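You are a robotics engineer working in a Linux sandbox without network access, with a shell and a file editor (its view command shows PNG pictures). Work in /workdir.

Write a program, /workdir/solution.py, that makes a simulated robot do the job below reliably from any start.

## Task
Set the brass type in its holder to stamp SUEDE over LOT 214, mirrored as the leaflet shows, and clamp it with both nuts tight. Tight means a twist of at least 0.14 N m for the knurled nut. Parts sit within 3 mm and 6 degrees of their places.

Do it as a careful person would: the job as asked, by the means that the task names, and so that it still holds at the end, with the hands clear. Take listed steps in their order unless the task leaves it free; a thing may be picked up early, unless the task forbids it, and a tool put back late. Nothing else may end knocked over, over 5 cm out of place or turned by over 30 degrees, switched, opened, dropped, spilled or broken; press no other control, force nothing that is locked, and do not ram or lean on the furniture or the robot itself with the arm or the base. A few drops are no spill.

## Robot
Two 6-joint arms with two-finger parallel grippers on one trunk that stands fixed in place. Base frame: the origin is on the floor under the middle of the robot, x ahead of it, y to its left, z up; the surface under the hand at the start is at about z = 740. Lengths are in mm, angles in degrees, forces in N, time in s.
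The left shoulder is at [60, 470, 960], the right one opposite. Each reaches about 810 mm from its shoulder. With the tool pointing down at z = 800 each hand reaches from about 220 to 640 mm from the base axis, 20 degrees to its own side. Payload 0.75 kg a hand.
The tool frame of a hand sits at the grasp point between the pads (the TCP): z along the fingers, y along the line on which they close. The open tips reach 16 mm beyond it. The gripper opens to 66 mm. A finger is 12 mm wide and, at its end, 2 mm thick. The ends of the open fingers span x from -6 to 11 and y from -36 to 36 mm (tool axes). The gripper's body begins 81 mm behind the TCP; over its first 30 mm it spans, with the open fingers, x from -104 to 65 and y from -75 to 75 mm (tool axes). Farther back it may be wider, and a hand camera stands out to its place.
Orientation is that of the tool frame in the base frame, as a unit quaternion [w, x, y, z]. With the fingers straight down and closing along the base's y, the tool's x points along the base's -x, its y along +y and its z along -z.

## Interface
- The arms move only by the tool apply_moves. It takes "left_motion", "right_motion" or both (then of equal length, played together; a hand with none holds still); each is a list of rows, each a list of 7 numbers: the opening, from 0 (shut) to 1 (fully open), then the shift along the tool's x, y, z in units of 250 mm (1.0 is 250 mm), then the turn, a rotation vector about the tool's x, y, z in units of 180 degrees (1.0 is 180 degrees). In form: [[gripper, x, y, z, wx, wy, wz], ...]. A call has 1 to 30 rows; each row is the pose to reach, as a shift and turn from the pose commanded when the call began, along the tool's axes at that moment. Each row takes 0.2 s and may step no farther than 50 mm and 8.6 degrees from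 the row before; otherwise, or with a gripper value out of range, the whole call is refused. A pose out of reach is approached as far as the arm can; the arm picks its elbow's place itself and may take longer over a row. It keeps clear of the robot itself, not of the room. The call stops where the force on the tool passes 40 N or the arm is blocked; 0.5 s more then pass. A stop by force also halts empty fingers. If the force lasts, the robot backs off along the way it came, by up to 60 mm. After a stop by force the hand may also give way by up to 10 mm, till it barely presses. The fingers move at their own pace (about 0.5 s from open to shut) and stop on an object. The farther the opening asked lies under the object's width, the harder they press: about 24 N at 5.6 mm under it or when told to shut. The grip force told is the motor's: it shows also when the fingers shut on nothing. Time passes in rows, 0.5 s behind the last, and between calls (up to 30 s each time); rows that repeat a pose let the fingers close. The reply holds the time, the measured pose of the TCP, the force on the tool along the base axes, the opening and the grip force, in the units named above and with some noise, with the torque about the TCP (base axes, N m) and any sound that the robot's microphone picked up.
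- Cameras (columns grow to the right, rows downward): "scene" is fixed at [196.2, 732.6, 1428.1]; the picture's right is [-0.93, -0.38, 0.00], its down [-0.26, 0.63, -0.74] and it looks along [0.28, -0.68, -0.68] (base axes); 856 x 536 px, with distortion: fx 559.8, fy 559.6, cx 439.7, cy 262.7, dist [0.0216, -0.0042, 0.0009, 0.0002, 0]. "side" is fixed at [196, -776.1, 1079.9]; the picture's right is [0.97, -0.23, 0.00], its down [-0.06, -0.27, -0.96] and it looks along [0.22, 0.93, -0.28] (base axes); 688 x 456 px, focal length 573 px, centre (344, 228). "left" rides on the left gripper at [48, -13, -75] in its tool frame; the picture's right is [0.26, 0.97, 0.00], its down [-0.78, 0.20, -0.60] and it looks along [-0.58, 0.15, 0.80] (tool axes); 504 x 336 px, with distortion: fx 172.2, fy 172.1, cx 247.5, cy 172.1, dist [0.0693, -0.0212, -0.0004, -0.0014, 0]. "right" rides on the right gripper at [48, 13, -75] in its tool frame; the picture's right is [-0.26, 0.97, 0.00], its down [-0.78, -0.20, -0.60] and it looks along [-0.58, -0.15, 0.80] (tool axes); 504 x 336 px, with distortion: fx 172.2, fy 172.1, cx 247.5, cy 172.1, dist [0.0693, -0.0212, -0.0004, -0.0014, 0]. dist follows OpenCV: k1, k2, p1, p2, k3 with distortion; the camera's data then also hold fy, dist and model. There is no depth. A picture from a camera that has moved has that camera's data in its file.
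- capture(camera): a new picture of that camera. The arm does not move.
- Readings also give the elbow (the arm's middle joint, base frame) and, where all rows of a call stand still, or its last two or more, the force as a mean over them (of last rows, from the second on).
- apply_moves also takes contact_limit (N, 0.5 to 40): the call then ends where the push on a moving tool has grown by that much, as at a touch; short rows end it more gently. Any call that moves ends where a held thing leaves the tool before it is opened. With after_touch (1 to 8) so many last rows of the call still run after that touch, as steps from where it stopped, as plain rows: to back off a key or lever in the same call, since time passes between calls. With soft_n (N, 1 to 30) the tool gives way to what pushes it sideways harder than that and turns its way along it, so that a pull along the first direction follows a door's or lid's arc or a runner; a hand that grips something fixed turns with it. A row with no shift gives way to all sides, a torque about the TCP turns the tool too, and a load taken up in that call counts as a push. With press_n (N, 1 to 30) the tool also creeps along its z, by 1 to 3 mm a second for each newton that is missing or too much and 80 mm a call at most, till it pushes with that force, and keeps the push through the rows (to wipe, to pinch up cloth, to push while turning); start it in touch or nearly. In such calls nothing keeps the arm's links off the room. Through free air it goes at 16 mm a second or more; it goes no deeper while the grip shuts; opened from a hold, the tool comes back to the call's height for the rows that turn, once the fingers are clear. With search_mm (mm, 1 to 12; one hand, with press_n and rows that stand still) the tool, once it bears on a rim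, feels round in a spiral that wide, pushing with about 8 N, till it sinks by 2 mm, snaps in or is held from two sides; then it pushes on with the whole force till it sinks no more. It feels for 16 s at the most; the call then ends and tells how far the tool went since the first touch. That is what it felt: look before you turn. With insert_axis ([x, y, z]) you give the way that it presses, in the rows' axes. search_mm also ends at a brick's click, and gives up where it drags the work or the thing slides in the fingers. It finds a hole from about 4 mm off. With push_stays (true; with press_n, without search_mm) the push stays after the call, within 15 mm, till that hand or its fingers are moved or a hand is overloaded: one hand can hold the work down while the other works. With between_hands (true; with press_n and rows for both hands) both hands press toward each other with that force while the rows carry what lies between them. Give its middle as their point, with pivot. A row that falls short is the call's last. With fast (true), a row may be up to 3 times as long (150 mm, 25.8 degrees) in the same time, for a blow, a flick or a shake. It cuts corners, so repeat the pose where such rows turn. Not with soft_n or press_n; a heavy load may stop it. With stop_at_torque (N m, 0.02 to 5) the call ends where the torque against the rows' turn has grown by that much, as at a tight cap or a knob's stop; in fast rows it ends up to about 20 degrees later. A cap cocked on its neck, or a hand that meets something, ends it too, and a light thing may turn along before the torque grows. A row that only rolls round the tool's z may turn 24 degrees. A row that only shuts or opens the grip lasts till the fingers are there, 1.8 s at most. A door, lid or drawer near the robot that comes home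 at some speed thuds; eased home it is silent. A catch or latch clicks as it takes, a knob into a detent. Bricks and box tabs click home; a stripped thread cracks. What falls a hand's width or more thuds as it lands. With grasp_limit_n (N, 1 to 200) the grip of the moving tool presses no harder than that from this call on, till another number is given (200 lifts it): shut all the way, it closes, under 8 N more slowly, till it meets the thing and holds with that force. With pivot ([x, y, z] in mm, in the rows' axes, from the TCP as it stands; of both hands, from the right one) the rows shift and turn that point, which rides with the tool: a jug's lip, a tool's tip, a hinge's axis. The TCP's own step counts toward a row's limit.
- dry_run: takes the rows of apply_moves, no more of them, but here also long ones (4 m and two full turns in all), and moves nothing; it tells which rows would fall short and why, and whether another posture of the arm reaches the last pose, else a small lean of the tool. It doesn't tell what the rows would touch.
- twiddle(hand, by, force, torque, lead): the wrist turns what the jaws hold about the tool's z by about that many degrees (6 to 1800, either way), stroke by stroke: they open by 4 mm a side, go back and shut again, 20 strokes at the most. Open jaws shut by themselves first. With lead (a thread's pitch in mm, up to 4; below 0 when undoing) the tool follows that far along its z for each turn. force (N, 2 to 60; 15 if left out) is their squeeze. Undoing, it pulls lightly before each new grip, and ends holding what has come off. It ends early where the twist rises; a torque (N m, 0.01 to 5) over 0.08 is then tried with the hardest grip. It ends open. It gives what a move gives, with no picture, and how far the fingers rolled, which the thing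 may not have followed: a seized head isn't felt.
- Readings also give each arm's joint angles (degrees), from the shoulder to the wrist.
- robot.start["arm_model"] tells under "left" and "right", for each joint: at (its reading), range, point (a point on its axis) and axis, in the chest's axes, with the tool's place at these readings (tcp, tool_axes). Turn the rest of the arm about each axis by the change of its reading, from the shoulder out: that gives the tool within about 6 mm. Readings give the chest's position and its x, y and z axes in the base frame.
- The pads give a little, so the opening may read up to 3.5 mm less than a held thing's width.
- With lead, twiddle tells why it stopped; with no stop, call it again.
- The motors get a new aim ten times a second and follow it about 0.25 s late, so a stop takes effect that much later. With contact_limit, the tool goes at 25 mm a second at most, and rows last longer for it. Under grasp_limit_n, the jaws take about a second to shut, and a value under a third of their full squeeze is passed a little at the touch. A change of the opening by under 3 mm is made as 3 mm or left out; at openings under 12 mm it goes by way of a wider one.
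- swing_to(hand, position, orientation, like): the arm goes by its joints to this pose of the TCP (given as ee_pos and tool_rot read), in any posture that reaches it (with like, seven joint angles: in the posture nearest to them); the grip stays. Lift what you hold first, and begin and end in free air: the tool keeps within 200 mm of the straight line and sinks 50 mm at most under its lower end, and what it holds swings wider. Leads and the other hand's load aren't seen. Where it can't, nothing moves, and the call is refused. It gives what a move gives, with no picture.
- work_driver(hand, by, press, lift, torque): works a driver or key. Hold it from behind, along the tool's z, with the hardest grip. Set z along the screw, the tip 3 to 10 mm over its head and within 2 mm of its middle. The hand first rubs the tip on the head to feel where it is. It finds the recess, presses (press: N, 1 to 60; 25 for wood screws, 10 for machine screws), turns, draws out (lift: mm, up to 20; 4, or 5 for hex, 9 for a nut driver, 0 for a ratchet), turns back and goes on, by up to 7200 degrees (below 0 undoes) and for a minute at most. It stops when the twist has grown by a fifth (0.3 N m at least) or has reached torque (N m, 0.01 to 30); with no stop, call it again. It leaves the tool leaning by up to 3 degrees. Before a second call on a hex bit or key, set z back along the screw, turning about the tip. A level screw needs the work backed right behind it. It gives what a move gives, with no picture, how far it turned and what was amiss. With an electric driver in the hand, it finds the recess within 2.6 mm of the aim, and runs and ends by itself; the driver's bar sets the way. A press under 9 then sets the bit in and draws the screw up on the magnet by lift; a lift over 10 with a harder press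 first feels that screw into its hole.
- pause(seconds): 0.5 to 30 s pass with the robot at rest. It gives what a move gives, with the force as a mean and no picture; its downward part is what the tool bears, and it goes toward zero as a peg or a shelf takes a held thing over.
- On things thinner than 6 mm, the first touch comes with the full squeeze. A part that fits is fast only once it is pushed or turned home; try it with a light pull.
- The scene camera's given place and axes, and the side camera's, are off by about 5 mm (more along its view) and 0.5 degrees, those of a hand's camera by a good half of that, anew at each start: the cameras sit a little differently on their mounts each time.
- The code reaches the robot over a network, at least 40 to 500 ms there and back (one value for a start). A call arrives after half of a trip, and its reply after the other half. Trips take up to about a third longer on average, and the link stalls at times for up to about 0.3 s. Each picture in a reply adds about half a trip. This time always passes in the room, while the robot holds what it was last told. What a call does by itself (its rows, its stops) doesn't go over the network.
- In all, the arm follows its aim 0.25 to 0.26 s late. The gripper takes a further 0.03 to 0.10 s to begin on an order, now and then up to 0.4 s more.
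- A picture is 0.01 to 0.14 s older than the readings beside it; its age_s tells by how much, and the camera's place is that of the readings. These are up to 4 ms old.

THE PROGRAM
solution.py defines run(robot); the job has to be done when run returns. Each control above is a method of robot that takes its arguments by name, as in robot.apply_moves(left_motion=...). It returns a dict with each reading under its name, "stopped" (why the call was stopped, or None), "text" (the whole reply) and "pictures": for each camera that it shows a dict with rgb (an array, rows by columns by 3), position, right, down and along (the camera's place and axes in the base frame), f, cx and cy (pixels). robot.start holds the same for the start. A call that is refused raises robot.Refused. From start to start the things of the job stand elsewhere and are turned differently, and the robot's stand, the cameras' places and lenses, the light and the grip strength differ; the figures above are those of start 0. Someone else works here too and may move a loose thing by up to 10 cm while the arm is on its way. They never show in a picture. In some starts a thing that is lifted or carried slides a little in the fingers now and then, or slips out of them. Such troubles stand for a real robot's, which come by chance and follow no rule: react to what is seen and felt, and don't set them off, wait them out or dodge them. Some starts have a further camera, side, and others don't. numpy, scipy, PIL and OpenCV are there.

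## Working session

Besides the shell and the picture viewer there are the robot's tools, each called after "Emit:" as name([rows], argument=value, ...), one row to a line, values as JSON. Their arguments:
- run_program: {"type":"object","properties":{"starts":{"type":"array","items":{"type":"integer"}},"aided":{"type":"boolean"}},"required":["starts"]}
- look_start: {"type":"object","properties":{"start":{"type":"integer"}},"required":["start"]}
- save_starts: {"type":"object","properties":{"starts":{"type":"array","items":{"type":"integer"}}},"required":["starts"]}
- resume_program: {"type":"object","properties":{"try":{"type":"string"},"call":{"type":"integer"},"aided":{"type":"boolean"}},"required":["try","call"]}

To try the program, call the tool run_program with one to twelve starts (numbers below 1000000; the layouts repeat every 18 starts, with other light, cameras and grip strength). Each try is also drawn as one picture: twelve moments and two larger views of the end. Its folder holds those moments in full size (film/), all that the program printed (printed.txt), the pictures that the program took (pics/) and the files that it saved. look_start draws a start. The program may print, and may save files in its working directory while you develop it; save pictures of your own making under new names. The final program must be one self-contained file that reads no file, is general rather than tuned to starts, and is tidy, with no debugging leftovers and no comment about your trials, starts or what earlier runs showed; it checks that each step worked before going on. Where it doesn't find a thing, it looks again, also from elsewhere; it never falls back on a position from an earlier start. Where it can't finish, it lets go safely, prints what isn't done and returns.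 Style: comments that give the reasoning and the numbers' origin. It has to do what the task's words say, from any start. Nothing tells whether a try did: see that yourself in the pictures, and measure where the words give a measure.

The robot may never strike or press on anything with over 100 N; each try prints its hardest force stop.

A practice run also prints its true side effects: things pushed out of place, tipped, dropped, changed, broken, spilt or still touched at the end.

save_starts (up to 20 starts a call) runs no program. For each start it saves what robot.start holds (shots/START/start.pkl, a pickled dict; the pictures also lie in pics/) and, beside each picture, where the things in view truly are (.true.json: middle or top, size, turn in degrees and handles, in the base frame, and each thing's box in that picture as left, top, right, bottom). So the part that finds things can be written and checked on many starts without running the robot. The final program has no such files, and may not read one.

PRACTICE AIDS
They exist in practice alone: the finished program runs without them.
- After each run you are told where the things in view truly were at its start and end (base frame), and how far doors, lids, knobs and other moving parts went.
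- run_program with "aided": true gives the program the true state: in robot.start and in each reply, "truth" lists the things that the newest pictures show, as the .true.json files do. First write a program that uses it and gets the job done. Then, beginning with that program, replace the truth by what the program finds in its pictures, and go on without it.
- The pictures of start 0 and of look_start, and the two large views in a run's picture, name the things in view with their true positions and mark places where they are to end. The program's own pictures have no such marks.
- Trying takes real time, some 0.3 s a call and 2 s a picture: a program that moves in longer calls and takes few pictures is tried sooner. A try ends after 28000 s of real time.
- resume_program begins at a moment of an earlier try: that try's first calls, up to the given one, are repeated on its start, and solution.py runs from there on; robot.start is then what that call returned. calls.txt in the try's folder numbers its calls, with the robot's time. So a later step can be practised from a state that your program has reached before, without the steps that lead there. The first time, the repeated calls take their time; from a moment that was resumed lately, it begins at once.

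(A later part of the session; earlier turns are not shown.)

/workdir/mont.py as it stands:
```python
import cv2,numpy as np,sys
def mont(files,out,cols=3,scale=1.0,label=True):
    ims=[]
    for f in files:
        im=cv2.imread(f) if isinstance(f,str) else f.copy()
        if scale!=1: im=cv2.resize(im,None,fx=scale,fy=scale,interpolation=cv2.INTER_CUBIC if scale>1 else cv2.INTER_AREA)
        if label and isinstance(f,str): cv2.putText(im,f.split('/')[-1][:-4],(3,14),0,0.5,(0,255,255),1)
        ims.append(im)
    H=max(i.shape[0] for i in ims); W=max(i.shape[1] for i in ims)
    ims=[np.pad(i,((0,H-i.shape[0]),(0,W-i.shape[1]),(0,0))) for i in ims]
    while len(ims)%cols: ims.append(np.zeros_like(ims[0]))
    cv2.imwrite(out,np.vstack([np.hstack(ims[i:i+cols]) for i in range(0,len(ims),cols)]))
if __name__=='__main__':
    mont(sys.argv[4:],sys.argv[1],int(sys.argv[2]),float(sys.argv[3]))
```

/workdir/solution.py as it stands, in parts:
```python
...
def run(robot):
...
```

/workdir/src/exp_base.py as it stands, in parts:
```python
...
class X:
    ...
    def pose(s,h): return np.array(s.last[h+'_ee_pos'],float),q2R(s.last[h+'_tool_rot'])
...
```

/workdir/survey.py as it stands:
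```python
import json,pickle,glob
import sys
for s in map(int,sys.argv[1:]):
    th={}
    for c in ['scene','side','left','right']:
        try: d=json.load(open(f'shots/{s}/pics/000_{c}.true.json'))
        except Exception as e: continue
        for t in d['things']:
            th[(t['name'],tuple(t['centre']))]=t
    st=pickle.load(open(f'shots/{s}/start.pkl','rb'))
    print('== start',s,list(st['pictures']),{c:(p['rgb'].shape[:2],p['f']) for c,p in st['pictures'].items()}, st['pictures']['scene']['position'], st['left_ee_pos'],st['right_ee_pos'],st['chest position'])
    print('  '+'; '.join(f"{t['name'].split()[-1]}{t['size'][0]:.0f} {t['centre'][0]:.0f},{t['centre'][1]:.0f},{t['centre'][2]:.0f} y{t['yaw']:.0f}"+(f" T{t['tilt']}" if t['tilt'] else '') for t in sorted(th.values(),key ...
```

```bash
cd /workdir
cat > src/geo.py <<'E'
import numpy as np, cv2
from scipy.spatial.transform import Rotation as Rot
np.set_printoptions(precision=2,suppress=True,linewidth=170)
MAT_Z=740.
def q2R(q): return Rot.from_quat([q[1],q[2],q[3],q[0]]).as_matrix()
def rv(R): return Rot.from_matrix(R).as_rotvec()
def Rv(v): return cv2.Rodrigues(np.asarray(v,float))[0]
def ortho(R):
    u,_,v=np.linalg.svd(R); return u@v
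class View:
    def __init__(s,pic):
        s.rgb=pic['rgb']; s.p=np.array(pic['position'],float)
        s.R=ortho(np.array([pic['right'],pic['down'],pic['along']],float).T)
        s.K=np.array([[pic['f'],0,pic['cx']],[0,pic.get('fy',pic['f']),pic['cy']],[0,0,1.]])
        s.dist=np.array(pic.get('dist',np.zeros(5)),float)
    def rays(s,uv):
        n=cv2.undistortPointsIter(np.asarray(uv,float).reshape(-1,1,2),s.K,s.dist,None,None,(3,30,1e-9)).reshape(-1,2)
        return np.c_[n,np.ones(len(n))]
    def px(s,P):
        c=(np.asarray(P,float)-s.p)@s.R
        z=np.maximum(c[...,2],1e-3); x=c[...,0]/z; y=c[...,1]/z
        r2=np.minimum(x*x+y*y,3.4); k1,k2,p1,p2,k3=s.dist
        g=1+r2*(k1+r2*(k2+r2*k3))
        return np.stack([s.K[0,0]*(x*g+2*p1*x*y+p2*(r2+2*x*x))+s.K[0,2],s.K[1,1]*(y*g+p1*(r2+2*y*y)+2*p2*x*y)+s.K[1,2]],-1)
    def on(s,uv,z):
        d=s.rays(uv)@s.R.T
        return s.p+d*((z-s.p[2])/d[:,2:])
    def plane(s,o,ex,ey,nx,ny,img=None):
        g=np.asarray(o,float)+np.arange(nx)[None,:,None]*np.asarray(ex,float)+np.arange(ny)[:,None,None]*np.asarray(ey,float)
        m=s.px(g).astype(np.float32)
        return cv2.remap(s.rgb if img is None else img,m[...,0],m[...,1],cv2.INTER_CUBIC)
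def mat_mask(rgb):
    f=cv2.GaussianBlur(rgb.astype(np.float32),(0,0),1.5)+4
    r,g,b=f[...,0],f[...,1],f[...,2]
    return (b>1.25*r)&(b>1.1*g)&(g>1.08*r)&(b>35)&(b<1.65*g)
def ridges(v):
    g=np.log(v.rgb.astype(np.float32)@np.float32([.4,.4,.2])+8)
    g=cv2.GaussianBlur(g,(0,0),1.0)
    gy,gx=np.gradient(g); 
    gxx=cv2.Sobel(g,-1,2,0,ksize=1); gyy=cv2.Sobel(g,-1,0,2,ksize=1); gxy=np.gradient(gx,axis=0)
    m=(gxx+gyy)/2; d=np.hypot((gxx-gyy)/2,gxy); lam=m-d
    a=0.5*np.arctan2(-2*gxy,gyy-gxx); nx,ny=np.cos(a),np.sin(a)
    t=-(gx*nx+gy*ny)/np.minimum(lam,-1e-6)
    ok=cv2.erode(mat_mask(v.rgb).astype(np.uint8),np.ones((5,5)),borderValue=0)>0
    ok&=(lam<-0.012)&(np.abs(t*nx)<.55)&(np.abs(t*ny)<.55)&(np.abs(m+d)<-0.4*lam)
    y,x=np.nonzero(ok)
    uv=np.c_[x+(t*nx)[ok],y+(t*ny)[ok]]; n=np.c_[nx[ok],ny[ok]]
    return uv,n,-lam[ok]
def fit_grid(v,phase=None,reach=25.,dbg=False):
    uv,n,w=ridges(v)
    if len(uv)<300: return None
    ray=v.rays(uv); along=v.rays(uv+np.c_[-n[:,1],n[:,0]])
    N=np.cross(ray,along); N/=np.linalg.norm(N,axis=1)[:,None]
    R=v.R.copy(); p=v.p.copy()
    d=ray@R.T; near=d[:,2]<-0.5*np.linalg.norm(d,axis=1)
    uv,ray,N,w,n=uv[near],ray[near],N[near],w[near],n[near]
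    if len(uv)<300: return None
    for sc in (.15,.1,.07,.05,.04,.04,.03,.03):
        M=N@R.T; ax=(np.abs(M[:,1])<np.abs(M[:,0])).astype(int)
        e=np.eye(3)[ax]; r=(M*e).sum(1); J=np.cross(M,e); k=np.sqrt(w)/(1+(r/sc)**2)**2
        R=Rv(-np.linalg.solve((J*k[:,None]).T@J,J.T@(k*r)))@R
    co=1-ax; i=np.arange(len(ax)); good=np.abs(r)<.15
    d=ray@R.T; u=d[i,co]/-d[:,2]
    h0=p[2]-MAT_Z; hs=np.arange(max(h0-reach,30),h0+reach,.25)
    foc=good*np.sqrt(w)*(-d[:,2]/np.linalg.norm(d,axis=1))**4
    S=[np.exp(2j*np.pi/10*hs[:,None]*u[co==c])@foc[co==c] for c in (0,1)]
    b=np.argmax(np.abs(S[0])+np.abs(S[1])); p[2]=MAT_Z+hs[b]
    off=np.array([-np.angle(S[c][b])/2/np.pi*10 for c in (0,1)])
    c=np.array([off[0],off[1],hs[b]])
    step=v.rays(uv+n)-ray
    for sc in (1.5,1.,.7,.5,.4,.3,.3,.3):
        d=ray@R.T; u=d[i,co]/-d[:,2]; x=c[co]+c[2]*u
        d2=(ray+step)@R.T; mm=np.abs(c[2]*(d2[i,co]/-d2[:,2]-u))+1e-6
        line=np.round(x/10); r=(x-10*line)/mm
        gd=np.zeros_like(d); gd[i,co]=c[2]/-d[:,2]; gd[:,2]=c[2]*u/-d[:,2]
        J=np.c_[co==0,co==1,u,np.cross(d,gd)]/mm[:,None]
        k=good*(mm<2.2)/(1+(r/sc)**2)**2
        H=(J*k[:,None]).T@J
        st=-np.linalg.solve(H+1e-6*np.eye(6),J.T@(k*r)); c+=st[:3]; R=Rv(st[3:])@R
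    use=good&(mm<2.2); inl=use&(np.abs(r)<.5)
    major=[];conf=[]
    for a in (0,1):
        s=inl&(co==a); m=np.array([np.mean(w[s&(line%5==j)]) if (s&(line%5==j)).sum()>5 else 0 for j in range(5)])
        major.append(np.argmax(m)*10); conf.append(np.sort(m)[-1]/max(np.sort(m)[-2],1e-9))
    xy=c[:2]-major
    return dict(xy=xy,h=c[2],R=R,n=inl.sum(),frac=inl.sum()/max(use.sum(),1),rms=np.sqrt(np.mean(r[inl]**2)),conf=conf,sd=np.sqrt(np.diag(np.linalg.inv(H)))*.3)
E
cat > t1.py <<'E'
import sys,pickle,time; sys.path.insert(0,'src')
from geo import *
log=pickle.load(open('runs/003_start0/log.pkl','rb'))
for tag,rep in log:
    if tag==('snap','left'):
        v=View(rep['pictures']['left']); t=time.time(); g=fit_grid(v)
        print(v.p,(g['xy']-v.p[:2])%50,round(g['h']+740-v.p[2],2),np.degrees(rv(g['R']@v.R.T)),g['n'],round(g['frac'],2),round(g['rms'],2),np.array(g['conf']),g['sd'][:3],round(time.time()-t,2))
E
python3 t1.py
```

```text
[ 325.3  176.1 1094.7] [13.01  6.94] 12.08 [3.07 4.62 1.28] 536 0.23 0.26 [1.07 1.57] [0.64 0.43 0.13] 0.06
[332.  286.4 970.7] [ 6.22 14.67] 23.3 [3.87 5.07 2.16] 843 0.24 0.28 [1.62 1.35] [0.3  0.19 0.06] 0.05
[300.3 280.8 911.8] [47.39 11.17] 6.08 [4.43 4.95 2.49] 810 0.17 0.28 [1.44 1.29] [0.12 0.08 0.05] 0.05
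[283.9 278.7 881.2] [41.31 16.1 ] 8.73 [3.46 3.71 3.31] 1190 0.25 0.26 [1.45 1.39] [0.11 0.07 0.06] 0.05
[282.6 277.6 880.5] [45.27 19.24] 10.87 [2.57 5.23 2.76] 851 0.18 0.29 [1.6  1.47] [0.13 0.07 0.05] 0.05
[281.9 278.4 878.9] [41.28 10.34] 18.17 [6.29 3.78 2.74] 722 0.13 0.28 [1.58 1.19] [0.11 0.08 0.06] 0.07
[437.1 295.6 887.2] [43.92 21.05] 12.59 [2.35 4.35 2.83] 807 0.25 0.27 [1.35 1.44] [0.1  0.1  0.04] 0.04
[430.2 398.7 877. ] [37.01 24.06] 7.67 [0.88 2.35 3.5 ] 1087 0.47 0.26 [1.4  1.58] [0.1  0.1  0.11] 0.03
[390.4   1.9 908. ] [46.81 41.26] -3.67 [-4.7   3.82  2.85] 747 0.24 0.26 [1.43 1.18] [0.08 0.12 0.04] 0.04
[456.4 -10.2 885.8] [47.62 49.38] 0.55 [-4.2   4.56  3.07] 878 0.19 0.25 [1.37 1.17] [0.05 0.1  0.03] 0.05
[383.7  37.9 917.7] [43.94 16.92] 13.57 [3.25 3.36 2.64] 949 0.23 0.26 [1.33 1.27] [0.12 0.11 0.05] 0.05
[450.4  48.3 918.4] [48.57 14.13] 14.39 [4.1  4.84 2.47] 864 0.16 0.27 [1.62 1.47] [0.17 0.08 0.05] 0.06
[419.6 -16.2 879.7] [28.24 23.09] 11.41 [5.36 0.59 5.05] 696 0.18 0.26 [1.08 1.01] [0.12 0.09 0.1 ] 0.05
[421.4  86.1 885. ] [37.36 12.53] -1.98 [2.63 2.01 4.4 ] 808 0.21 0.28 [1.52 1.49] [0.12 0.08 0.1 ] 0.05
```

```bash
cd /workdir; cat > t2.py <<'E'
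import sys,pickle,time; sys.path.insert(0,'src')
from geo import *
log=pickle.load(open('runs/003_start0/log.pkl','rb'))
vs=[View(rep['pictures']['left']) for tag,rep in log if tag==('snap','left')]
v=vs[3]; g=fit_grid(v)
uv,n,w=ridges(v); print(len(uv))
im=cv2.resize(v.rgb,None,fx=2,fy=2,interpolation=cv2.INTER_CUBIC)[:400].copy()
for a in uv: cv2.circle(im,(int(a[0]*2+1),int(a[1]*2+1)),0,(255,0,0))
v.R=g['R']
top=v.plane([200,100,740],[0,.4,0],[.4,0,0],1008,450)
cv2.imwrite('v/a.png',np.vstack([im,top])[...,::-1])
E
python3 t2.py
```

```text
6801
```

View /workdir/v/a.png

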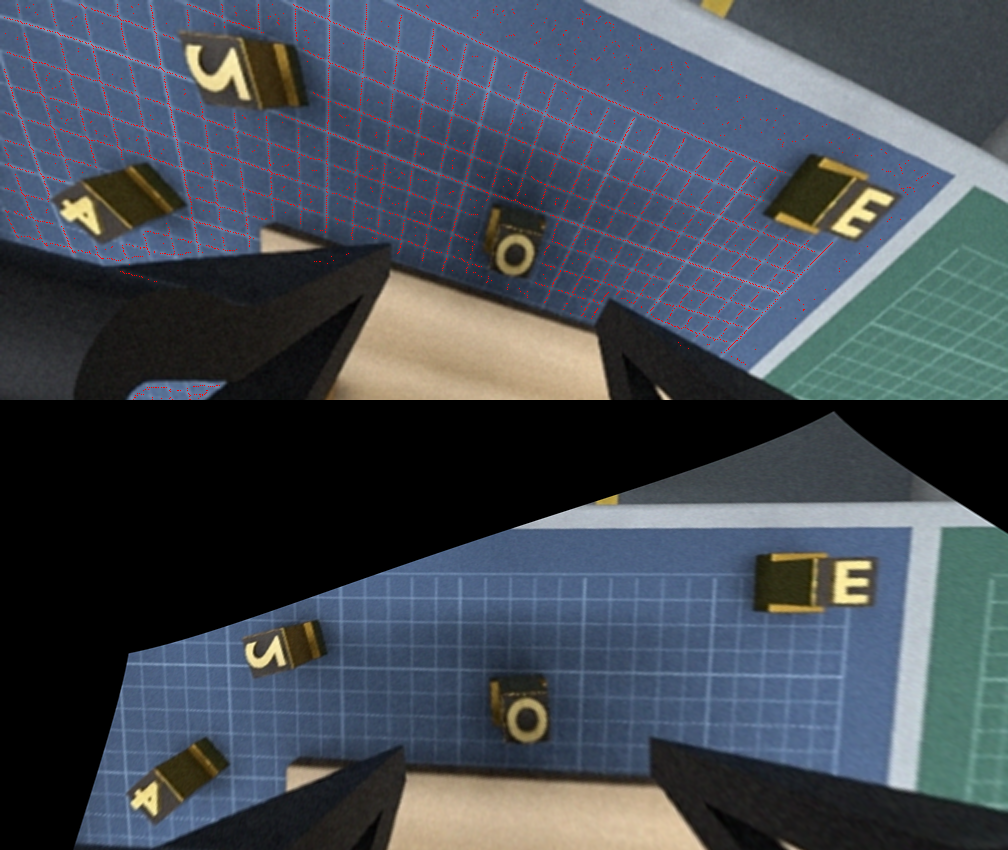

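```bash
cd /workdir; python3 - <<'E'
s=open('src/geo.py').read()
i=s.index('def ridges')
s=s[:i]+'''def ridges(v):
    g=np.log(v.rgb.astype(np.float32)@np.float32([.4,.4,.2])+8)
    g=cv2.GaussianBlur(g,(0,0),1.0)
    D=lambda a,i,j: cv2.Sobel(a,-1,i,j,ksize=3)/(8 if i+j==1 else 4)
    gx,gy,gxx,gyy,gxy=D(g,1,0),D(g,0,1),D(g,2,0),D(g,0,2),D(g,1,1)
    m=(gxx+gyy)/2; d=np.hypot((gxx-gyy)/2,gxy); lam=m-d
    ok=cv2.erode(mat_mask(v.rgb).astype(np.uint8),np.ones((5,5)),borderValue=0)>0
    wt=ok*np.maximum(-lam,0)
    a=0.5*np.arctan2(cv2.GaussianBlur(-2*gxy*wt,(0,0),1.2),cv2.GaussianBlur((gyy-gxx)*wt,(0,0),1.2)); nx,ny=np.cos(a),np.sin(a)
    t=-(gx*nx+gy*ny)/np.minimum(lam,-1e-6)
    ok&=(lam<-0.012)&(np.abs(t*nx)<.6)&(np.abs(t*ny)<.6)&(np.abs(m+d)<-0.4*lam)
    y,x=np.nonzero(ok)
    uv=np.c_[x+(t*nx)[ok],y+(t*ny)[ok]]; n=np.c_[nx[ok],ny[ok]]
    return uv,n,-lam[ok]
def fit_grid(v,phase=None,reach=25.,dbg=False):
    uv,n,w=ridges(v)
    if len(uv)<300: return None
    ray=v.rays(uv); along=v.rays(uv+np.c_[-n[:,1],n[:,0]])
    N=np.cross(ray,along); N/=np.linalg.norm(N,axis=1)[:,None]
    R=v.R.copy(); p=v.p.copy()
    d=ray@R.T; near=(d[:,2]<-0.45*np.linalg.norm(d,axis=1))&(np.hypot(ray[:,0],ray[:,1])<1.5)
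    uv,ray,N,w,n=uv[near],ray[near],N[near],w[near],n[near]
    if len(uv)<300: return None
    for sc in (.3,)*5+(.2,)*10+(.12,)*15:
        M=N@R.T; ax=(np.abs(M[:,1])<np.abs(M[:,0])).astype(int)
        e=np.eye(3)[ax]; r=(M*e).sum(1); J=np.cross(M,e); k=w*w/(1+(r/sc)**2)**2
        R=Rv(-np.linalg.solve((J*k[:,None]).T@J,J.T@(k*r)))@R
    R0=R.copy()
    co=1-ax; i=np.arange(len(ax)); good=np.abs(r)<.25
    d=ray@R.T; u=d[i,co]/-d[:,2]
    h0=p[2]-MAT_Z; hs=np.arange(max(h0-reach,30),h0+reach,.25)
    xy=d[:,:2]/-d[:,2:]*h0
    foc=good*w*(-d[:,2]/np.linalg.norm(d,axis=1))**2
    cand=xy[::20]; dens=[np.exp(-((cand[:,None]-xy[co==c])**2).sum(2)/2/35**2)@foc[co==c] for c in (0,1)]
    dist=np.linalg.norm(xy-cand[np.argmax(np.minimum(*dens))],axis=1)
    foc=foc*np.exp(-dist**2/2/40**2)
    S=[np.exp(2j*np.pi/10*hs[:,None]*u[co==c])@foc[co==c] for c in (0,1)]
    b=np.argmax(np.abs(S[0])+np.abs(S[1]))
    c=np.array([-np.angle(S[0][b])/2/np.pi*10,-np.angle(S[1][b])/2/np.pi*10,hs[b]])
    step=v.rays(uv+n)-ray
    for rad,sc in ((40,2),(40,1.5),(50,1),(65,1),(80,.8),(100,.8),(130,.7),(170,.6),(250,.5),(400,.5),(400,.4),(400,.4)):
        d=ray@R.T; u=d[i,co]/-d[:,2]; x=c[co]+c[2]*u
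        d2=(ray+step)@R.T; mm=np.abs(c[2]*(d2[i,co]/-d2[:,2]-u))+1e-6
        line=np.round(x/10); r=(x-10*line)/mm
        gd=np.zeros_like(d); gd[i,co]=c[2]/-d[:,2]; gd[:,2]=c[2]*u/-d[:,2]
        J=np.c_[co==0,co==1,u,np.cross(d,gd)]/mm[:,None]
        k=good*(mm<2.0)*(dist<rad)*np.minimum(w/np.median(w),2)/(1+(r/sc)**2)**2
        H=(J*k[:,None]).T@J+np.diag([1e-3]*3+[1e3]*3)
        st=-np.linalg.solve(H,J.T@(k*r)); c+=st[:3]; R=Rv(st[3:])@R
    use=good&(mm<2.0); inl=use&(np.abs(r)<.5)
    major=[];conf=[]
    for a in (0,1):
        s=inl&(co==a); m=np.array([np.mean(w[s&(line%5==j)]) if (s&(line%5==j)).sum()>5 else 0 for j in range(5)])
        major.append(np.argmax(m)*10); conf.append(np.sort(m)[-1]/max(np.sort(m)[-2],1e-9))
    xy=c[:2]-major
    return dict(xy=xy,h=c[2],R=R,R0=R0,n=inl.sum(),frac=w[inl].sum()/max(w[use].sum(),1e-9),rms=np.sqrt(np.mean(r[inl]**2)),conf=conf,sd=np.sqrt(np.diag(np.linalg.inv(H)))*.3,uv=uv[use],r=r[use])
'''
open('src/geo.py','w').write(s)
E
sed -i "s/g\['n'\],round/np.degrees(rv(g['R']@g['R0'].T)),g['n'],round/" t1.py; python3 t1.py
```

```text
[ 325.3  176.1 1094.7] [33.49 25.62] 5.08 [0.1  0.18 3.86] [ 4.7  -0.73  1.86] 2029 0.86 0.23 [1.64 1.59] [0.33 0.2  0.07] 0.08
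[332.  286.4 970.7] [31.46 24.98] 4.04 [ 0.17 -0.09  3.78] [-0.26 -5.86  1.34] 3411 0.91 0.21 [1.66 1.68] [0.11 0.07 0.02] 0.09
[300.3 280.8 911.8] [31.6  24.77] 4.03 [0.01 0.05 3.72] [-6.88 -4.26  1.24] 4676 0.92 0.22 [1.62 1.67] [0.06 0.03 0.02] 0.12
[283.9 278.7 881.2] [31.29 24.43] 3.92 [-0.01 -0.02  3.73] [-6.43 -3.54  0.77] 4786 0.91 0.21 [1.62 1.58] [0.04 0.02 0.02] 0.11
[282.6 277.6 880.5] [31.37 24.64] 3.95 [-0.01 -0.02  3.7 ] [-4.22 -4.09  0.9 ] 4823 0.9 0.22 [1.61 1.63] [0.04 0.02 0.02] 0.12
[281.9 278.4 878.9] [31.1  24.63] 4.04 [-0.03 -0.01  3.71] [-4.66 -3.38  1.04] 5745 0.91 0.22 [1.55 1.61] [0.02 0.02 0.01] 0.15
[437.1 295.6 887.2] [30.79 25.24] 3.7 [ 0.06 -0.14  3.76] [-3.14 -3.15  0.74] 3254 0.91 0.21 [1.41 1.52] [0.03 0.04 0.01] 0.07
[430.2 398.7 877. ] [30.76 25.21] 3.61 [ 0.19 -0.19  3.76] [-2.14 -4.87  1.31] 2286 0.9 0.21 [1.34 1.61] [0.05 0.05 0.04] 0.05
[390.4   1.9 908. ] [36.18 27.6 ] 4.3 [ 0.23 -0.04  3.84] [ 4.89 -3.62  1.12] 3139 0.9 0.22 [1.49 1.39] [0.03 0.04 0.02] 0.07
[456.4 -10.2 885.8] [35.63 27.65] 4.32 [ 0.29 -0.03  3.85] [ 3.83 -3.76  0.76] 4521 0.9 0.22 [1.54 1.42] [0.02 0.03 0.01] 0.11
[383.7  37.9 917.7] [30.75 25.27] 4.64 [ 0.03 -0.23  3.84] [-3.56 -2.1   1.17] 4151 0.91 0.21 [1.66 1.55] [0.04 0.04 0.02] 0.09
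[450.4  48.3 918.4] [30.11 25.23] 4.18 [ 0.01 -0.18  3.92] [-4.34 -4.43  1.28] 5684 0.91 0.22 [1.53 1.62] [0.04 0.03 0.01] 0.13
[419.6 -16.2 879.7] [28.55 24.58] 3.22 [-1.9  -0.41  3.48] [-7.1  -1.34 -1.47] 4762 0.9 0.23 [1.41 1.6 ] [0.03 0.02 0.03] 0.11
[421.4  86.1 885. ] [28.72 24.25] 2.82 [-1.81 -0.49  3.43] [-4.61 -2.87 -0.18] 4388 0.89 0.23 [1.32 1.64] [0.04 0.02 0.03] 0.11
```

```bash
cd /workdir; python3 - <<'E'
s=open('src/geo.py').read()
s=s.replace("""    g=cv2.GaussianBlur(g,(0,0),1.0)
    D=lambda a,i,j: cv2.Sobel(a,-1,i,j,ksize=3)/(8 if i+j==1 else 4)
""","""    x=np.arange(-5,6.); sg=1.15; k0=np.exp(-x*x/2/sg**2); k0/=k0.sum()
    k2=(x*x/sg**4-1/sg**2)*k0; ks=[k0,x/sg**2*k0,k2-k2.sum()*k0]
    D=lambda a,i,j: cv2.sepFilter2D(a,-1,ks[i],ks[j])
""")
open('src/geo.py','w').write(s)
E
python3 t1.py | head -5
cat > src/kin.py <<'E'
def Rz(a): c,s=np.cos(a),np.sin(a); return np.array([[c,-s,0],[s,c,0],[0,0,1.]])
def Ry(a): c,s=np.cos(a),np.sin(a); return np.array([[c,0,s],[0,1.,0],[-s,0,c]])
def Rx(a): c,s=np.cos(a),np.sin(a); return np.array([[1.,0,0],[0,c,-s],[0,s,c]])
DOWN=np.diag([-1.,1,-1]); TOOL0=np.array([[0,0,1.],[0,1,0],[-1,0,0]])
rad,deg=np.radians,np.degrees
L1,A1,L2,L3=305.85,np.arctan2(59.55,300),300.,199.8
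class Kin:
    def __init__(s,hand):
        s.sg=1. if hand=='right' else -1.
        s.S=np.array([60.,-470*s.sg,960.])
    def fk(s,q,full=False):
        R1=Rz(q[0]); E=s.S+R1@np.array([np.sin(q[1]+A1),0,np.cos(q[1]+A1)])*L1
        R3=R1@Ry(q[1]+q[2]-np.pi/2); W=E+R3[:,0]*L2
        R4=R3@Rx(q[3]); R5=R4@Ry(q[4]); R=R5@Rx(q[5])@TOOL0; p=W+R5[:,0]*L3
        if not full: return p,R
        ax=np.array([[0,0,1.],R1[:,1],R1[:,1],R3[:,0],R4[:,1],R5[:,0]]); pt=np.array([s.S,s.S,E,W,W,W])
        return p,R,ax,pt
    def jac(s,q):
        p,R,ax,pt=s.fk(q,True); return np.vstack([np.cross(ax,p-pt).T,ax.T])
    def ik(s,p,R,near=None):
        W=p-R[:,2]*L3-s.S; r=np.hypot(W[0],W[1]); d=np.linalg.norm(W)
        if d>L1+L2-.5: return None
        q0=np.arctan2(W[1],W[0])
        up=np.arctan2(r,W[2])-np.arccos((L1*L1+d*d-L2*L2)/(2*L1*d))
        fore=np.arctan2(r-L1*np.sin(up),W[2]-L1*np.cos(up))
        M=(Rz(q0)@Ry(fore-np.pi/2)).T@R@TOOL0.T
        q4=np.arccos(np.clip(M[0,0],-1,1)); q3=np.arctan2(M[1,0],-M[2,0]); q5=np.arctan2(M[0,1],M[0,2])
        return np.array([q0,up-A1,fore-up+A1,q3,q4,q5])
    def read(s,rep,h):
        j=rad(np.array(rep[h+'_joint angles'],float))[[0,1,3,4,5,6]]*[s.sg,1,1,s.sg,1,s.sg]
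        p=np.array(rep[h+'_ee_pos'],float); R=q2R(rep[h+'_tool_rot'])
        pf,Rf=s.fk(j); J=s.jac(j); w=np.array([1/.05]*3+[1/rad(.04)]*3)
        A=np.vstack([J*w[:,None],np.eye(6)/rad(.04)]); b=np.r_[np.r_[p-pf,rv(R@Rf.T)]*w,np.zeros(6)]
        return j+np.linalg.lstsq(A,b,rcond=None)[0]
E
cat > t2.py <<'E'
exec(open('src/geo.py').read()); exec(open('src/kin.py').read())
import pickle
log=pickle.load(open('runs/003_start0/log.pkl','rb'))
for tag,rep in log[1::5]:
  if 'left_ee_pos' in rep:
    for h in ('left','right'):
        k=Kin(h); j=rad(np.array(rep[h+'_joint angles'],float))[[0,1,3,4,5,6]]*[k.sg,1,1,k.sg,1,k.sg]
        p,R=k.fk(j); print(p-rep[h+'_ee_pos'],deg(rv(R@q2R(rep[h+'_tool_rot']).T)),deg(k.read(rep,h)-j),deg(k.ik(p,R)-j))
print(log[0][1]['text'],log[0][1]['taken'])
E
python3 t2.py
cat src/geo.py src/kin.py > solution.py; cat >> solution.py <<'E'
import pickle,time
def run(robot):
    rng=np.random.default_rng(int(robot.start['left_ee_pos'][0]*10))
    H=('left','right'); K={h:Kin(h) for h in H}; log=[('start',robot.start)]; cmd={}; g={h:1. for h in H}
    t0=time.time()
    for h in H:
        p=np.array([330,-220*K[h].sg,900.])
        rep=robot.swing_to(hand=h,position=list(p),orientation=[0,0,1,0]); cmd[h]=(p,DOWN); log.append((('swing',h,p),rep))
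    def go(T,hold=0):
        n=1;D={}
        for h,(p,R) in T.items():
            d=cmd[h][1].T@(p-cmd[h][0]); w=rv(cmd[h][1].T@R); D[h]=(d,w)
            n=max(n,int(np.ceil(np.linalg.norm(d)/40)),int(np.ceil(deg(np.linalg.norm(w))/8)))
        kw={h+'_motion':[[float(x) for x in (g[h],*(d*min(k,n)/n/250),*(w*min(k,n)/n/np.pi))] for k in range(1,n+1+hold)] for h,(d,w) in D.items()}
        rep=robot.apply_moves(**kw); cmd.update(T); log.append((('go',dict(cmd),n,hold),rep))
        if rep['stopped']: print('stopped',rep['stopped'])
    def rand(h):
        while True:
            p=np.array([rng.uniform(300,470),-K[h].sg*rng.uniform(130,330),rng.uniform(830,900)])
            az=rng.uniform(-np.pi,np.pi); lean=rad(rng.uniform(0,32))
            R=Rv(lean*np.array([np.cos(az),np.sin(az),0]))@Rz(rad(rng.uniform(-100,100)))@DOWN
            q=K[h].ik(p,R)
            if q is not None and q[2]>rad(35) and abs(q[5])<rad(150) and q[4]>rad(25) and q[4]<rad(115) and abs(p[1]-R[1,2]*200)>150 and deg(np.linalg.norm(rv(R@cmd[h][1].T)))<130: return p,R
    try:
        for i in range(16):
            for h in H: g[h]=[1.,.66,.33,0.][i%4]
            go({h:rand(h) for h in H},hold=3)
            for h in H: log.append((('snap',h),robot.capture(camera=h)))
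        print('pics',time.time()-t0); t0=time.time()
        for h in H: g[h]=1.
        for rep_ in range(4):
            T={h:rand(h) for h in H}; go(T); q0={h:K[h].ik(*T[h]) for h in H}
            for i in range(24):
                sc=rng.choice([.3,.6,1,1.5])
                go({h:K[h].fk(q0[h]+rad(rng.normal(size=6))*sc) for h in H},hold=int(rng.choice([0,0,1,3])))
                if i%12==11:
                    for s in (1,3,8): log.append((('pause',s),robot.pause(seconds=s)))
        print('moves',time.time()-t0); t0=time.time()
        log.append((('pause',30),robot.pause(seconds=30))); print('pause',time.time()-t0)
    finally: pickle.dump(log,open('log.pkl','wb'))
E
```

```text
[ 325.3  176.1 1094.7] [34.27 25.69] 5.19 [0.08 0.3  3.86] [4.99 3.1  0.4 ] 1879 0.85 0.24 [1.64 1.6 ] [0.38 0.23 0.07] 0.07
[332.  286.4 970.7] [31.48 25.03] 4.04 [ 0.16 -0.09  3.78] [-0.21 -2.   -0.25] 3173 0.9 0.21 [1.64 1.71] [0.11 0.07 0.02] 0.08
[300.3 280.8 911.8] [31.56 24.75] 4.03 [0.01 0.04 3.72] [-5.4  -1.21 -0.2 ] 4368 0.91 0.22 [1.63 1.69] [0.06 0.03 0.02] 0.11
[283.9 278.7 881.2] [31.25 24.42] 3.91 [-0.01 -0.04  3.73] [-3.37 -1.21 -0.35] 4520 0.91 0.21 [1.62 1.61] [0.04 0.02 0.02] 0.09
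[282.6 277.6 880.5] [31.33 24.63] 3.94 [-0.   -0.04  3.7 ] [-1.46 -1.54 -0.29] 4542 0.9 0.22 [1.6  1.67] [0.04 0.02 0.02] 0.1
[ 0.03 -0.27  0.27] [-0.01 -0.01  0.03] [ 0.03  0.02  0.03  0.02 -0.01  0.02] [ 0.  0.  0.  0. -0.  0.]
[-0.13 -0.07  0.22] [0.05 0.1  0.1 ] [ 0.01  0.03 -0.   -0.03 -0.04  0.06] [ 0.  0.  0. -0. -0.  0.]
[ 0.07  0.26 -0.16] [0.05 0.05 0.05] [-0.03 -0.03  0.02 -0.02 -0.    0.01] [-0.  0. -0.  0. -0. -0.]
[-0.49 -0.11  0.22] [-0.01  0.06  0.1 ] [-0.03  0.05 -0.04 -0.01 -0.06  0.04] [ 0.  0.  0. -0. -0.  0.]
[ 0.23 -0.28  0.53] [-0.11 -0.05 -0.07] [-0.    0.03  0.04  0.01  0.03 -0.04] [ 0.  0. -0. -0.  0.  0.]
[-0.6   0.07 -0.43] [-0.01  0.2   0.08] [-0.03 -0.02 -0.05 -0.06 -0.05  0.03] [ 0. -0.  0. -0. -0.  0.]
taken 
```

Emit:
run_program(starts=[1,2,3,4,6,8], aided=true)

```text
start 1: the program ran to its end; ended at 341 s after 175 calls; force stops 0; side effects: none; picture: runs/005_start1/film.png
truly, at the start (base frame, mm): type holder middle [413.0, 146.0, 759.0], turned 159.0 degrees; brass type middle [568.0, -106.0, 753.0], turned -123.0 degrees; brass type middle [350.0, 294.0, 753.0], turned -82.0 degrees; brass type middle [375.0, -48.0, 753.0], turned 168.0 degrees; brass type middle [445.0, 261.0, 753.0], turned 60.0 degrees; brass type middle [467.0, -14.0, 763.0], turned 96.0 degrees; brass type middle [418.0, -17.0, 763.0], turned 76.0 degrees; brass type middle [662.0, 388.0, 753.0], turned -100.0 degrees; brass type middle [549.0, 19.0, 748.0], turned 2.0 degrees; spacer block middle [581.0, 354.0, 750.0], turned -103.0 degrees; brass type middle [417.0, 539.0, 748.0], turned 150.0 degrees; brass type middle [568.0, -32.0, 753.0], turned -7.0 degrees; brass type middle [553.0, 307.0, 753.0], turned -31.0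 degrees; clamp bar middle [576.0, 160.0, 758.0], turned -84.0 degrees; knurled nut middle [367.0, 413.0, 744.0], turned -78.0 degrees; knurled nut middle [351.0, -139.0, 744.0], turned 171.0 degrees
truly, at the end (base frame, mm): type holder middle [413.0, 146.0, 759.0], turned 159.0 degrees; brass type middle [568.0, -106.0, 753.0], turned -123.0 degrees; brass type middle [350.0, 294.0, 753.0], turned -82.0 degrees; brass type middle [375.0, -48.0, 753.0], turned 168.0 degrees; brass type middle [445.0, 261.0, 753.0], turned 60.0 degrees; brass type middle [467.0, -14.0, 763.0], turned 96.0 degrees; brass type middle [418.0, -17.0, 763.0], turned 76.0 degrees; brass type middle [662.0, 388.0, 753.0], turned -100.0 degrees; brass type middle [549.0, 19.0, 748.0], turned 2.0 degrees; spacer block middle [581.0, 354.0, 750.0], turned -103.0 degrees; brass type middle [417.0, 539.0, 748.0], turned 150.0 degrees; brass type middle [568.0, -32.0, 753.0], turned -7.0 degrees; brass type middle [553.0, 307.0, 753.0], turned -31.0 degrees; clamp bar middle [576.0, 160.0, 758.0], turned -84.0 degrees; knurled nut middle [367.0, 413.0, 744.0], turned -78.0 degrees; knurled nut middle [351.0, -139.0, 744.0], turned 171.0 degrees
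pics 49.59818363189697
moves 128.3057827949524
pause 12.099050998687744

start 2: the program ran to its end; ended at 346 s after 175 calls; force stops 0; side effects: none; picture: runs/005_start2/film.png
truly, at the start (base frame, mm): type holder middle [416.0, 55.0, 759.0], turned -87.0 degrees; brass type middle [317.0, 94.0, 753.0], turned 88.0 degrees; brass type middle [326.0, 284.0, 753.0], turned -43.0 degrees; brass type middle [573.0, -206.0, 750.0], turned -70.0 degrees; brass type middle [551.0, 295.0, 753.0], turned -49.0 degrees; brass type middle [332.0, -24.0, 753.0], turned -29.0 degrees; brass type middle [323.0, -154.0, 753.0], turned -93.0 degrees; brass type middle [549.0, 416.0, 753.0], turned -75.0 degrees; brass type middle [374.0, -101.0, 753.0], turned -100.0 degrees; spacer block middle [632.0, 249.0, 750.0], turned -25.0 degrees; brass type middle [308.0, 378.0, 753.0], turned -71.0 degrees; brass type middle [352.0, -293.0, 753.0], turned -128.0 degrees; brass type middle [545.0, -105.0, 763.0], turned 113.0 degrees; clamp bar middle [534.0, 104.0, 758.0], turned -83.0 degrees; knurled nut middle [293.0, 147.0, 744.0], turned -79.0 degrees; knurled nut middle [313.0, 36.0, 744.0], turned 11.0 degrees
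truly, at the end (base frame, mm): type holder middle [416.0, 55.0, 759.0], turned -87.0 degrees; brass type middle [317.0, 94.0, 753.0], turned 88.0 degrees; brass type middle [326.0, 284.0, 753.0], turned -43.0 degrees; brass type middle [573.0, -206.0, 750.0], turned -70.0 degrees; brass type middle [551.0, 295.0, 753.0], turned -49.0 degrees; brass type middle [332.0, -24.0, 753.0], turned -29.0 degrees; brass type middle [323.0, -154.0, 753.0], turned -93.0 degrees; brass type middle [549.0, 416.0, 753.0], turned -75.0 degrees; brass type middle [374.0, -101.0, 753.0], turned -100.0 degrees; spacer block middle [632.0, 249.0, 750.0], turned -25.0 degrees; brass type middle [308.0, 378.0, 753.0], turned -71.0 degrees; brass type middle [352.0, -293.0, 753.0], turned -128.0 degrees; brass type middle [545.0, -105.0, 763.0], turned 113.0 degrees; clamp bar middle [534.0, 104.0, 758.0], turned -83.0 degrees; knurled nut middle [293.0, 147.0, 744.0], turned -79.0 degrees; knurled nut middle [313.0, 36.0, 744.0], turned 11.0 degrees
pics 50.02628827095032
moves 127.4852786064148
pause 13.493273735046387

start 3: the program ran to its end; ended at 366 s after 175 calls; force stops 0; side effects: none; picture: runs/005_start3/film.png
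truly, at the start (base frame, mm): type holder middle [487.0, 6.0, 759.0], turned -83.0 degrees; brass type middle [538.0, -233.0, 763.0], turned 113.0 degrees; brass type middle [349.0, 345.0, 753.0], turned -76.0 degrees; brass type middle [335.0, -152.0, 753.0], turned 3.0 degrees; brass type middle [695.0, 227.0, 753.0], turned -82.0 degrees; brass type middle [673.0, 280.0, 753.0], turned -70.0 degrees; brass type middle [346.0, -218.0, 753.0], turned -136.0 degrees; brass type middle [362.0, 210.0, 753.0], turned -173.0 degrees; brass type middle [391.0, 51.0, 753.0], turned -100.0 degrees; spacer block middle [581.0, 303.0, 750.0], turned 161.0 degrees; brass type middle [365.0, -52.0, 753.0], turned -79.0 degrees; brass type middle [373.0, -136.0, 753.0], turned -99.0 degrees; brass type middle [404.0, 123.0, 753.0], turned -90.0 degrees; clamp bar middle [599.0, 59.0, 758.0], turned -98.0 degrees; knurled nut middle [455.0, 320.0, 754.0], turned -2.0 degrees; knurled nut middle [362.0, -269.0, 744.0], turned 53.0 degrees
truly, at the end (base frame, mm): type holder middle [487.0, 6.0, 759.0], turned -83.0 degrees; brass type middle [538.0, -233.0, 763.0], turned 113.0 degrees; brass type middle [349.0, 345.0, 753.0], turned -76.0 degrees; brass type middle [335.0, -152.0, 753.0], turned 3.0 degrees; brass type middle [695.0, 227.0, 753.0], turned -82.0 degrees; brass type middle [673.0, 280.0, 753.0], turned -70.0 degrees; brass type middle [346.0, -218.0, 753.0], turned -136.0 degrees; brass type middle [362.0, 210.0, 753.0], turned -173.0 degrees; brass type middle [391.0, 51.0, 753.0], turned -100.0 degrees; spacer block middle [581.0, 303.0, 750.0], turned 161.0 degrees; brass type middle [365.0, -52.0, 753.0], turned -79.0 degrees; brass type middle [373.0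, -136.0, 753.0], turned -99.0 degrees; clamp bar middle [599.0, 59.0, 758.0], turned -98.0 degrees; knurled nut middle [455.0, 320.0, 754.0], turned -2.0 degrees; knurled nut middle [362.0, -269.0, 744.0], turned 53.0 degrees; brass numeral middle [498.0, 182.0, 763.0], turned -90.0 degrees
pics 52.86562728881836
moves 133.39362144470215
pause 11.885255813598633

start 4: the program ran to its end; ended at 360 s after 175 calls; force stops 0; side effects: none; picture: runs/005_start4/film.png
truly, at the start (base frame, mm): type holder middle [407.0, 170.0, 759.0], turned -90.0 degrees; brass type middle [602.0, -190.0, 753.0], turned -39.0 degrees; brass type middle [336.0, 226.0, 753.0], turned -170.0 degrees; brass type middle [527.0, 4.0, 753.0], turned -16.0 degrees; brass type middle [557.0, 503.0, 753.0], turned 151.0 degrees; brass type middle [290.0, 101.0, 753.0], turned 56.0 degrees; brass type middle [326.0, 156.0, 753.0], turned 22.0 degrees; brass type middle [291.0, 314.0, 753.0], turned 85.0 degrees; brass type middle [598.0, -115.0, 753.0], turned -171.0 degrees; spacer block middle [418.0, 302.0, 760.0], turned 172.0 degrees; brass type middle [436.0, 530.0, 753.0], turned -72.0 degrees; brass type middle [478.0, 253.0, 753.0], turned 52.0 degrees; brass type middle [301.0, -110.0, 753.0], turned 136.0 degrees; clamp bar middle [533.0, 173.0, 758.0], turned -89.0 degrees; knurled nut middle [307.0, 440.0, 744.0], turned -79.0 degrees; knurled nut middle [545.0, -48.0, 744.0], turned -25.0 degrees
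truly, at the end (base frame, mm): type holder middle [407.0, 170.0, 759.0], turned -90.0 degrees; brass type middle [602.0, -190.0, 753.0], turned -39.0 degrees; brass type middle [336.0, 226.0, 753.0], turned -170.0 degrees; brass type middle [527.0, 4.0, 753.0], turned -16.0 degrees; brass type middle [557.0, 503.0, 753.0], turned 151.0 degrees; brass type middle [290.0, 101.0, 753.0], turned 56.0 degrees; brass type middle [326.0, 156.0, 753.0], turned 22.0 degrees; brass type middle [291.0, 314.0, 753.0], turned 85.0 degrees; brass type middle [598.0, -115.0, 753.0], turned -171.0 degrees; spacer block middle [418.0, 302.0, 760.0], turned 172.0 degrees; brass type middle [436.0, 530.0, 753.0], turned -72.0 degrees; brass type middle [478.0, 253.0, 753.0], turned 52.0 degrees; brass type middle [301.0, -110.0, 753.0], turned 136.0 degrees; clamp bar middle [533.0, 173.0, 758.0], turned -89.0 degrees; knurled nut middle [307.0, 440.0, 744.0], turned -79.0 degrees; knurled nut middle [545.0, -48.0, 744.0], turned -25.0 degrees
pics 55.12840223312378
moves 131.2785360813141
pause 13.55910062789917

start 6: the program ran to its end; ended at 369 s after 175 calls; force stops 0; side effects: none; picture: runs/005_start6/film.png
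truly, at the start (base frame, mm): type holder middle [456.0, 72.0, 759.0], turned -93.0 degrees; brass type middle [387.0, -168.0, 750.0], turned 172.0 degrees; brass type middle [576.0, 215.0, 753.0], turned -82.0 degrees; brass type middle [337.0, 18.0, 753.0], turned 2.0 degrees; brass type middle [355.0, 282.0, 753.0], turned -43.0 degrees; brass type middle [351.0, 124.0, 753.0], turned 61.0 degrees; brass type middle [538.0, 70.0, 753.0], turned -154.0 degrees; brass type middle [348.0, 221.0, 753.0], turned 113.0 degrees; brass type middle [618.0, -189.0, 753.0], turned 23.0 degrees; spacer block middle [629.0, 410.0, 750.0], turned -42.0 degrees; brass type middle [624.0, 268.0, 753.0], turned 122.0 degrees; brass type middle [568.0, -176.0, 753.0], turned -49.0 degrees; brass type middle [346.0, -253.0, 753.0], turned -66.0 degrees; clamp bar middle [604.0, 57.0, 758.0], turned -94.0 degrees; knurled nut middle [452.0, 211.0, 750.0], turned -166.0 degrees; knurled nut middle [598.0, -121.0, 744.0], turned 124.0 degrees
truly, at the end (base frame, mm): type holder middle [456.0, 72.0, 759.0], turned -93.0 degrees; brass type middle [387.0, -168.0, 750.0], turned 172.0 degrees; brass type middle [576.0, 215.0, 753.0], turned -82.0 degrees; brass type middle [337.0, 18.0, 753.0], turned 2.0 degrees; brass type middle [355.0, 282.0, 753.0], turned -43.0 degrees; brass type middle [351.0, 124.0, 753.0], turned 61.0 degrees; brass type middle [538.0, 70.0, 753.0], turned -154.0 degrees; brass type middle [348.0, 221.0, 753.0], turned 113.0 degrees; brass type middle [618.0, -189.0, 753.0], turned 23.0 degrees; spacer block middle [629.0, 410.0, 750.0], turned -42.0 degrees; brass type middle [624.0, 268.0, 753.0], turned 122.0 degrees; brass type middle [568.0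, -176.0, 753.0], turned -49.0 degrees; brass type middle [346.0, -253.0, 753.0], turned -66.0 degrees; clamp bar middle [604.0, 57.0, 758.0], turned -94.0 degrees; knurled nut middle [452.0, 211.0, 750.0], turned -166.0 degrees; knurled nut middle [598.0, -121.0, 744.0], turned 124.0 degrees
pics 52.83171319961548
moves 134.0737602710724
pause 12.164236545562744

start 8: the program ran to its end; ended at 313 s after 175 calls; force stops 0; side effects: none; picture: runs/005_start8/film.png
truly, at the start (base frame, mm): type holder middle [390.0, 48.0, 759.0], turned 1.0 degrees; brass type middle [616.0, -196.0, 753.0], turned 2.0 degrees; brass type middle [317.0, 451.0, 753.0], turned 171.0 degrees; brass type middle [295.0, 164.0, 753.0], turned 12.0 degrees; brass type middle [546.0, 303.0, 753.0], turned 44.0 degrees; brass type middle [306.0, 319.0, 753.0], turned -174.0 degrees; brass type middle [379.0, -230.0, 763.0], turned 109.0 degrees; brass type middle [444.0, 430.0, 753.0], turned -161.0 degrees; brass type middle [385.0, -75.0, 763.0], turned -135.0 degrees; spacer block middle [357.0, 227.0, 744.0], turned 143.0 degrees; brass type middle [306.0, 209.0, 753.0], turned 140.0 degrees; brass type middle [471.0, -43.0, 753.0], turned 126.0 degrees; brass type middle [466.0, -122.0, 753.0], turned 93.0 degrees; clamp bar middle [541.0, 89.0, 758.0], turned -95.0 degrees; knurled nut middle [351.0, 124.0, 744.0], turned 165.0 degrees; knurled nut middle [560.0, -224.0, 744.0], turned 68.0 degrees
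truly, at the end (base frame, mm): type holder middle [390.0, 48.0, 759.0], turned 1.0 degrees; brass type middle [616.0, -196.0, 753.0], turned 2.0 degrees; brass type middle [317.0, 451.0, 753.0], turned 171.0 degrees; brass type middle [295.0, 164.0, 753.0], turned 12.0 degrees; brass type middle [546.0, 303.0, 753.0], turned 44.0 degrees; brass type middle [306.0, 319.0, 753.0], turned -174.0 degrees; brass type middle [379.0, -230.0, 763.0], turned 109.0 degrees; brass type middle [444.0, 430.0, 753.0], turned -161.0 degrees; brass type middle [385.0, -75.0, 763.0], turned -135.0 degrees; spacer block middle [357.0, 227.0, 744.0], turned 143.0 degrees; brass type middle [306.0, 209.0, 753.0], turned 140.0 degrees; brass type middle [471.0, -43.0, 753.0], turned 126.0 degrees; brass type middle [466.0, -122.0, 753.0], turned 93.0 degrees; clamp bar middle [541.0, 89.0, 758.0], turned -95.0 degrees; knurled nut middle [351.0, 124.0, 744.0], turned 165.0 degrees; knurled nut middle [560.0, -224.0, 744.0], turned 68.0 degrees
pics 45.18266820907593
moves 122.39652514457703
pause 13.662595510482788
```

```bash
cd /workdir; tail -n 5 runs/00[4-9]*/printed.txt
```

```text
==> runs/005_start1/printed.txt <==
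pics 49.59818363189697
moves 128.3057827949524
pause 12.099050998687744

==> runs/005_start2/printed.txt <==
pics 50.02628827095032
moves 127.4852786064148
pause 13.493273735046387

==> runs/005_start3/printed.txt <==
pics 52.86562728881836
moves 133.39362144470215
pause 11.885255813598633

==> runs/005_start4/printed.txt <==
pics 55.12840223312378
moves 131.2785360813141
pause 13.55910062789917

==> runs/005_start6/printed.txt <==
pics 52.83171319961548
moves 134.0737602710724
pause 12.164236545562744

==> runs/005_start8/printed.txt <==
pics 45.18266820907593
moves 122.39652514457703
pause 13.662595510482788
```

```bash
cd /workdir; cat > t3.py <<'E'
exec(open('src/geo.py').read()); exec(open('src/kin.py').read())
import pickle
out={}
for s in (1,2,3,4,6,8):
    log=pickle.load(open(f'runs/005_start{s}/log.pkl','rb'))
    for h in ('left','right'):
        k=Kin(h); D=[]
        for tag,rep in log:
            if tag[0]=='go': last=rep; cmd=tag[1][h]
            if tag==('snap',h):
                v=View(rep['pictures'][h]); g=fit_grid(v)
                if not D: print([x for x in rep if x not in last], [x for x in rep]) if s==1 else None
                D.append(dict(v=v,g=g,rep=last,cmd=cmd,pic=rep['pictures'][h]))
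        out[s,h]=D
        print(s,h,' '.join('%.2f'%d['g']['frac'] if d['g'] else 'None' for d in D))
        pm=[]
        for d in D:
            p=np.array(d['rep'][h+'_ee_pos']);R=q2R(d['rep'][h+'_tool_rot']); pm.append(np.r_[R.T@(d['v'].p-p),(R.T@d['v'].R).T.ravel()])
        if s==1: print(np.round(np.mean(pm,0),4).tolist(),np.std(pm,0)[:3])
pickle.dump({k:[{a:b for a,b in d.items() if a!='v'} for d in D] for k,D in out.items()},open('cal.pkl','wb'))
E
python3 t3.py
```

```text
['taken'] ['stopped', 'text', 'taken', 'truth', 'pictures']
1 left 0.93 0.93 0.93 0.18 0.25 0.91 0.90 0.94 0.90 0.85 0.93 0.29 0.92 0.90 0.88 0.94
[48.0182, -12.6075, -74.4597, 0.2556, 0.9668, -0.0003, -0.7762, 0.205, -0.5962, -0.5764, 0.1526, 0.8028] [0.28 0.36 0.14]
['taken'] ['stopped', 'text', 'taken', 'truth', 'pictures']
1 right 0.51 0.79 0.70 0.86 0.28 0.51 None 0.40 0.26 0.43 0.89 None 0.08 0.26 0.47 0.10
[47.7095, 12.338, -73.802, -0.256, 0.9667, -0.0003, -0.7759, -0.2057, -0.5964, -0.5766, -0.1524, 0.8027] [0.71 0.57 0.25]
2 left None None None None None None None None None None None None None None None None
2 right 0.96 0.97 0.93 0.96 0.91 0.94 0.60 0.94 0.94 0.91 0.94 0.95 0.96 0.95 0.96 0.99
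3 left 0.98 0.98 0.97 0.97 0.96 0.97 0.98 0.84 0.97 0.99 0.98 0.94 0.97 0.97 0.97 0.92
3 right 0.93 0.95 0.95 0.47 0.95 0.92 0.95 0.00 0.95 0.96 0.93 0.43 0.96 0.94 0.92 0.96
4 left 0.92 0.92 0.96 0.93 0.86 0.96 0.96 0.88 0.93 0.85 0.96 0.96 0.92 0.94 0.94 0.95
4 right 0.91 0.12 None 0.13 None 0.58 0.66 0.34 0.89 0.17 0.90 0.94 None 0.99 0.78 None
6 left 0.94 0.95 0.93 0.92 0.93 0.93 0.90 0.96 0.92 0.91 0.95 0.96 0.89 0.94 0.30 0.90
6 right 0.90 0.95 0.93 0.96 0.87 0.66 0.98 0.93 0.95 0.93 0.95 0.93 0.97 0.89 0.96 0.95
8 left 0.91 0.95 0.91 0.94 0.93 0.92 0.93 0.91 0.91 0.92 0.93 0.91 0.91 0.91 0.91 0.91
8 right 0.95 0.17 None 0.94 0.88 0.89 0.94 0.92 0.97 0.96 0.94 0.85 0.90 0.18 0.95 0.94
numpy/_core/fromnumeric.py:3860: RuntimeWarning: Mean of empty slice.
  return _methods._mean(a, axis=axis, dtype=dtype,
numpy/_core/_methods.py:144: RuntimeWarning: invalid value encountered in scalar divide
  ret = ret.dtype.type(ret / rcount)
```

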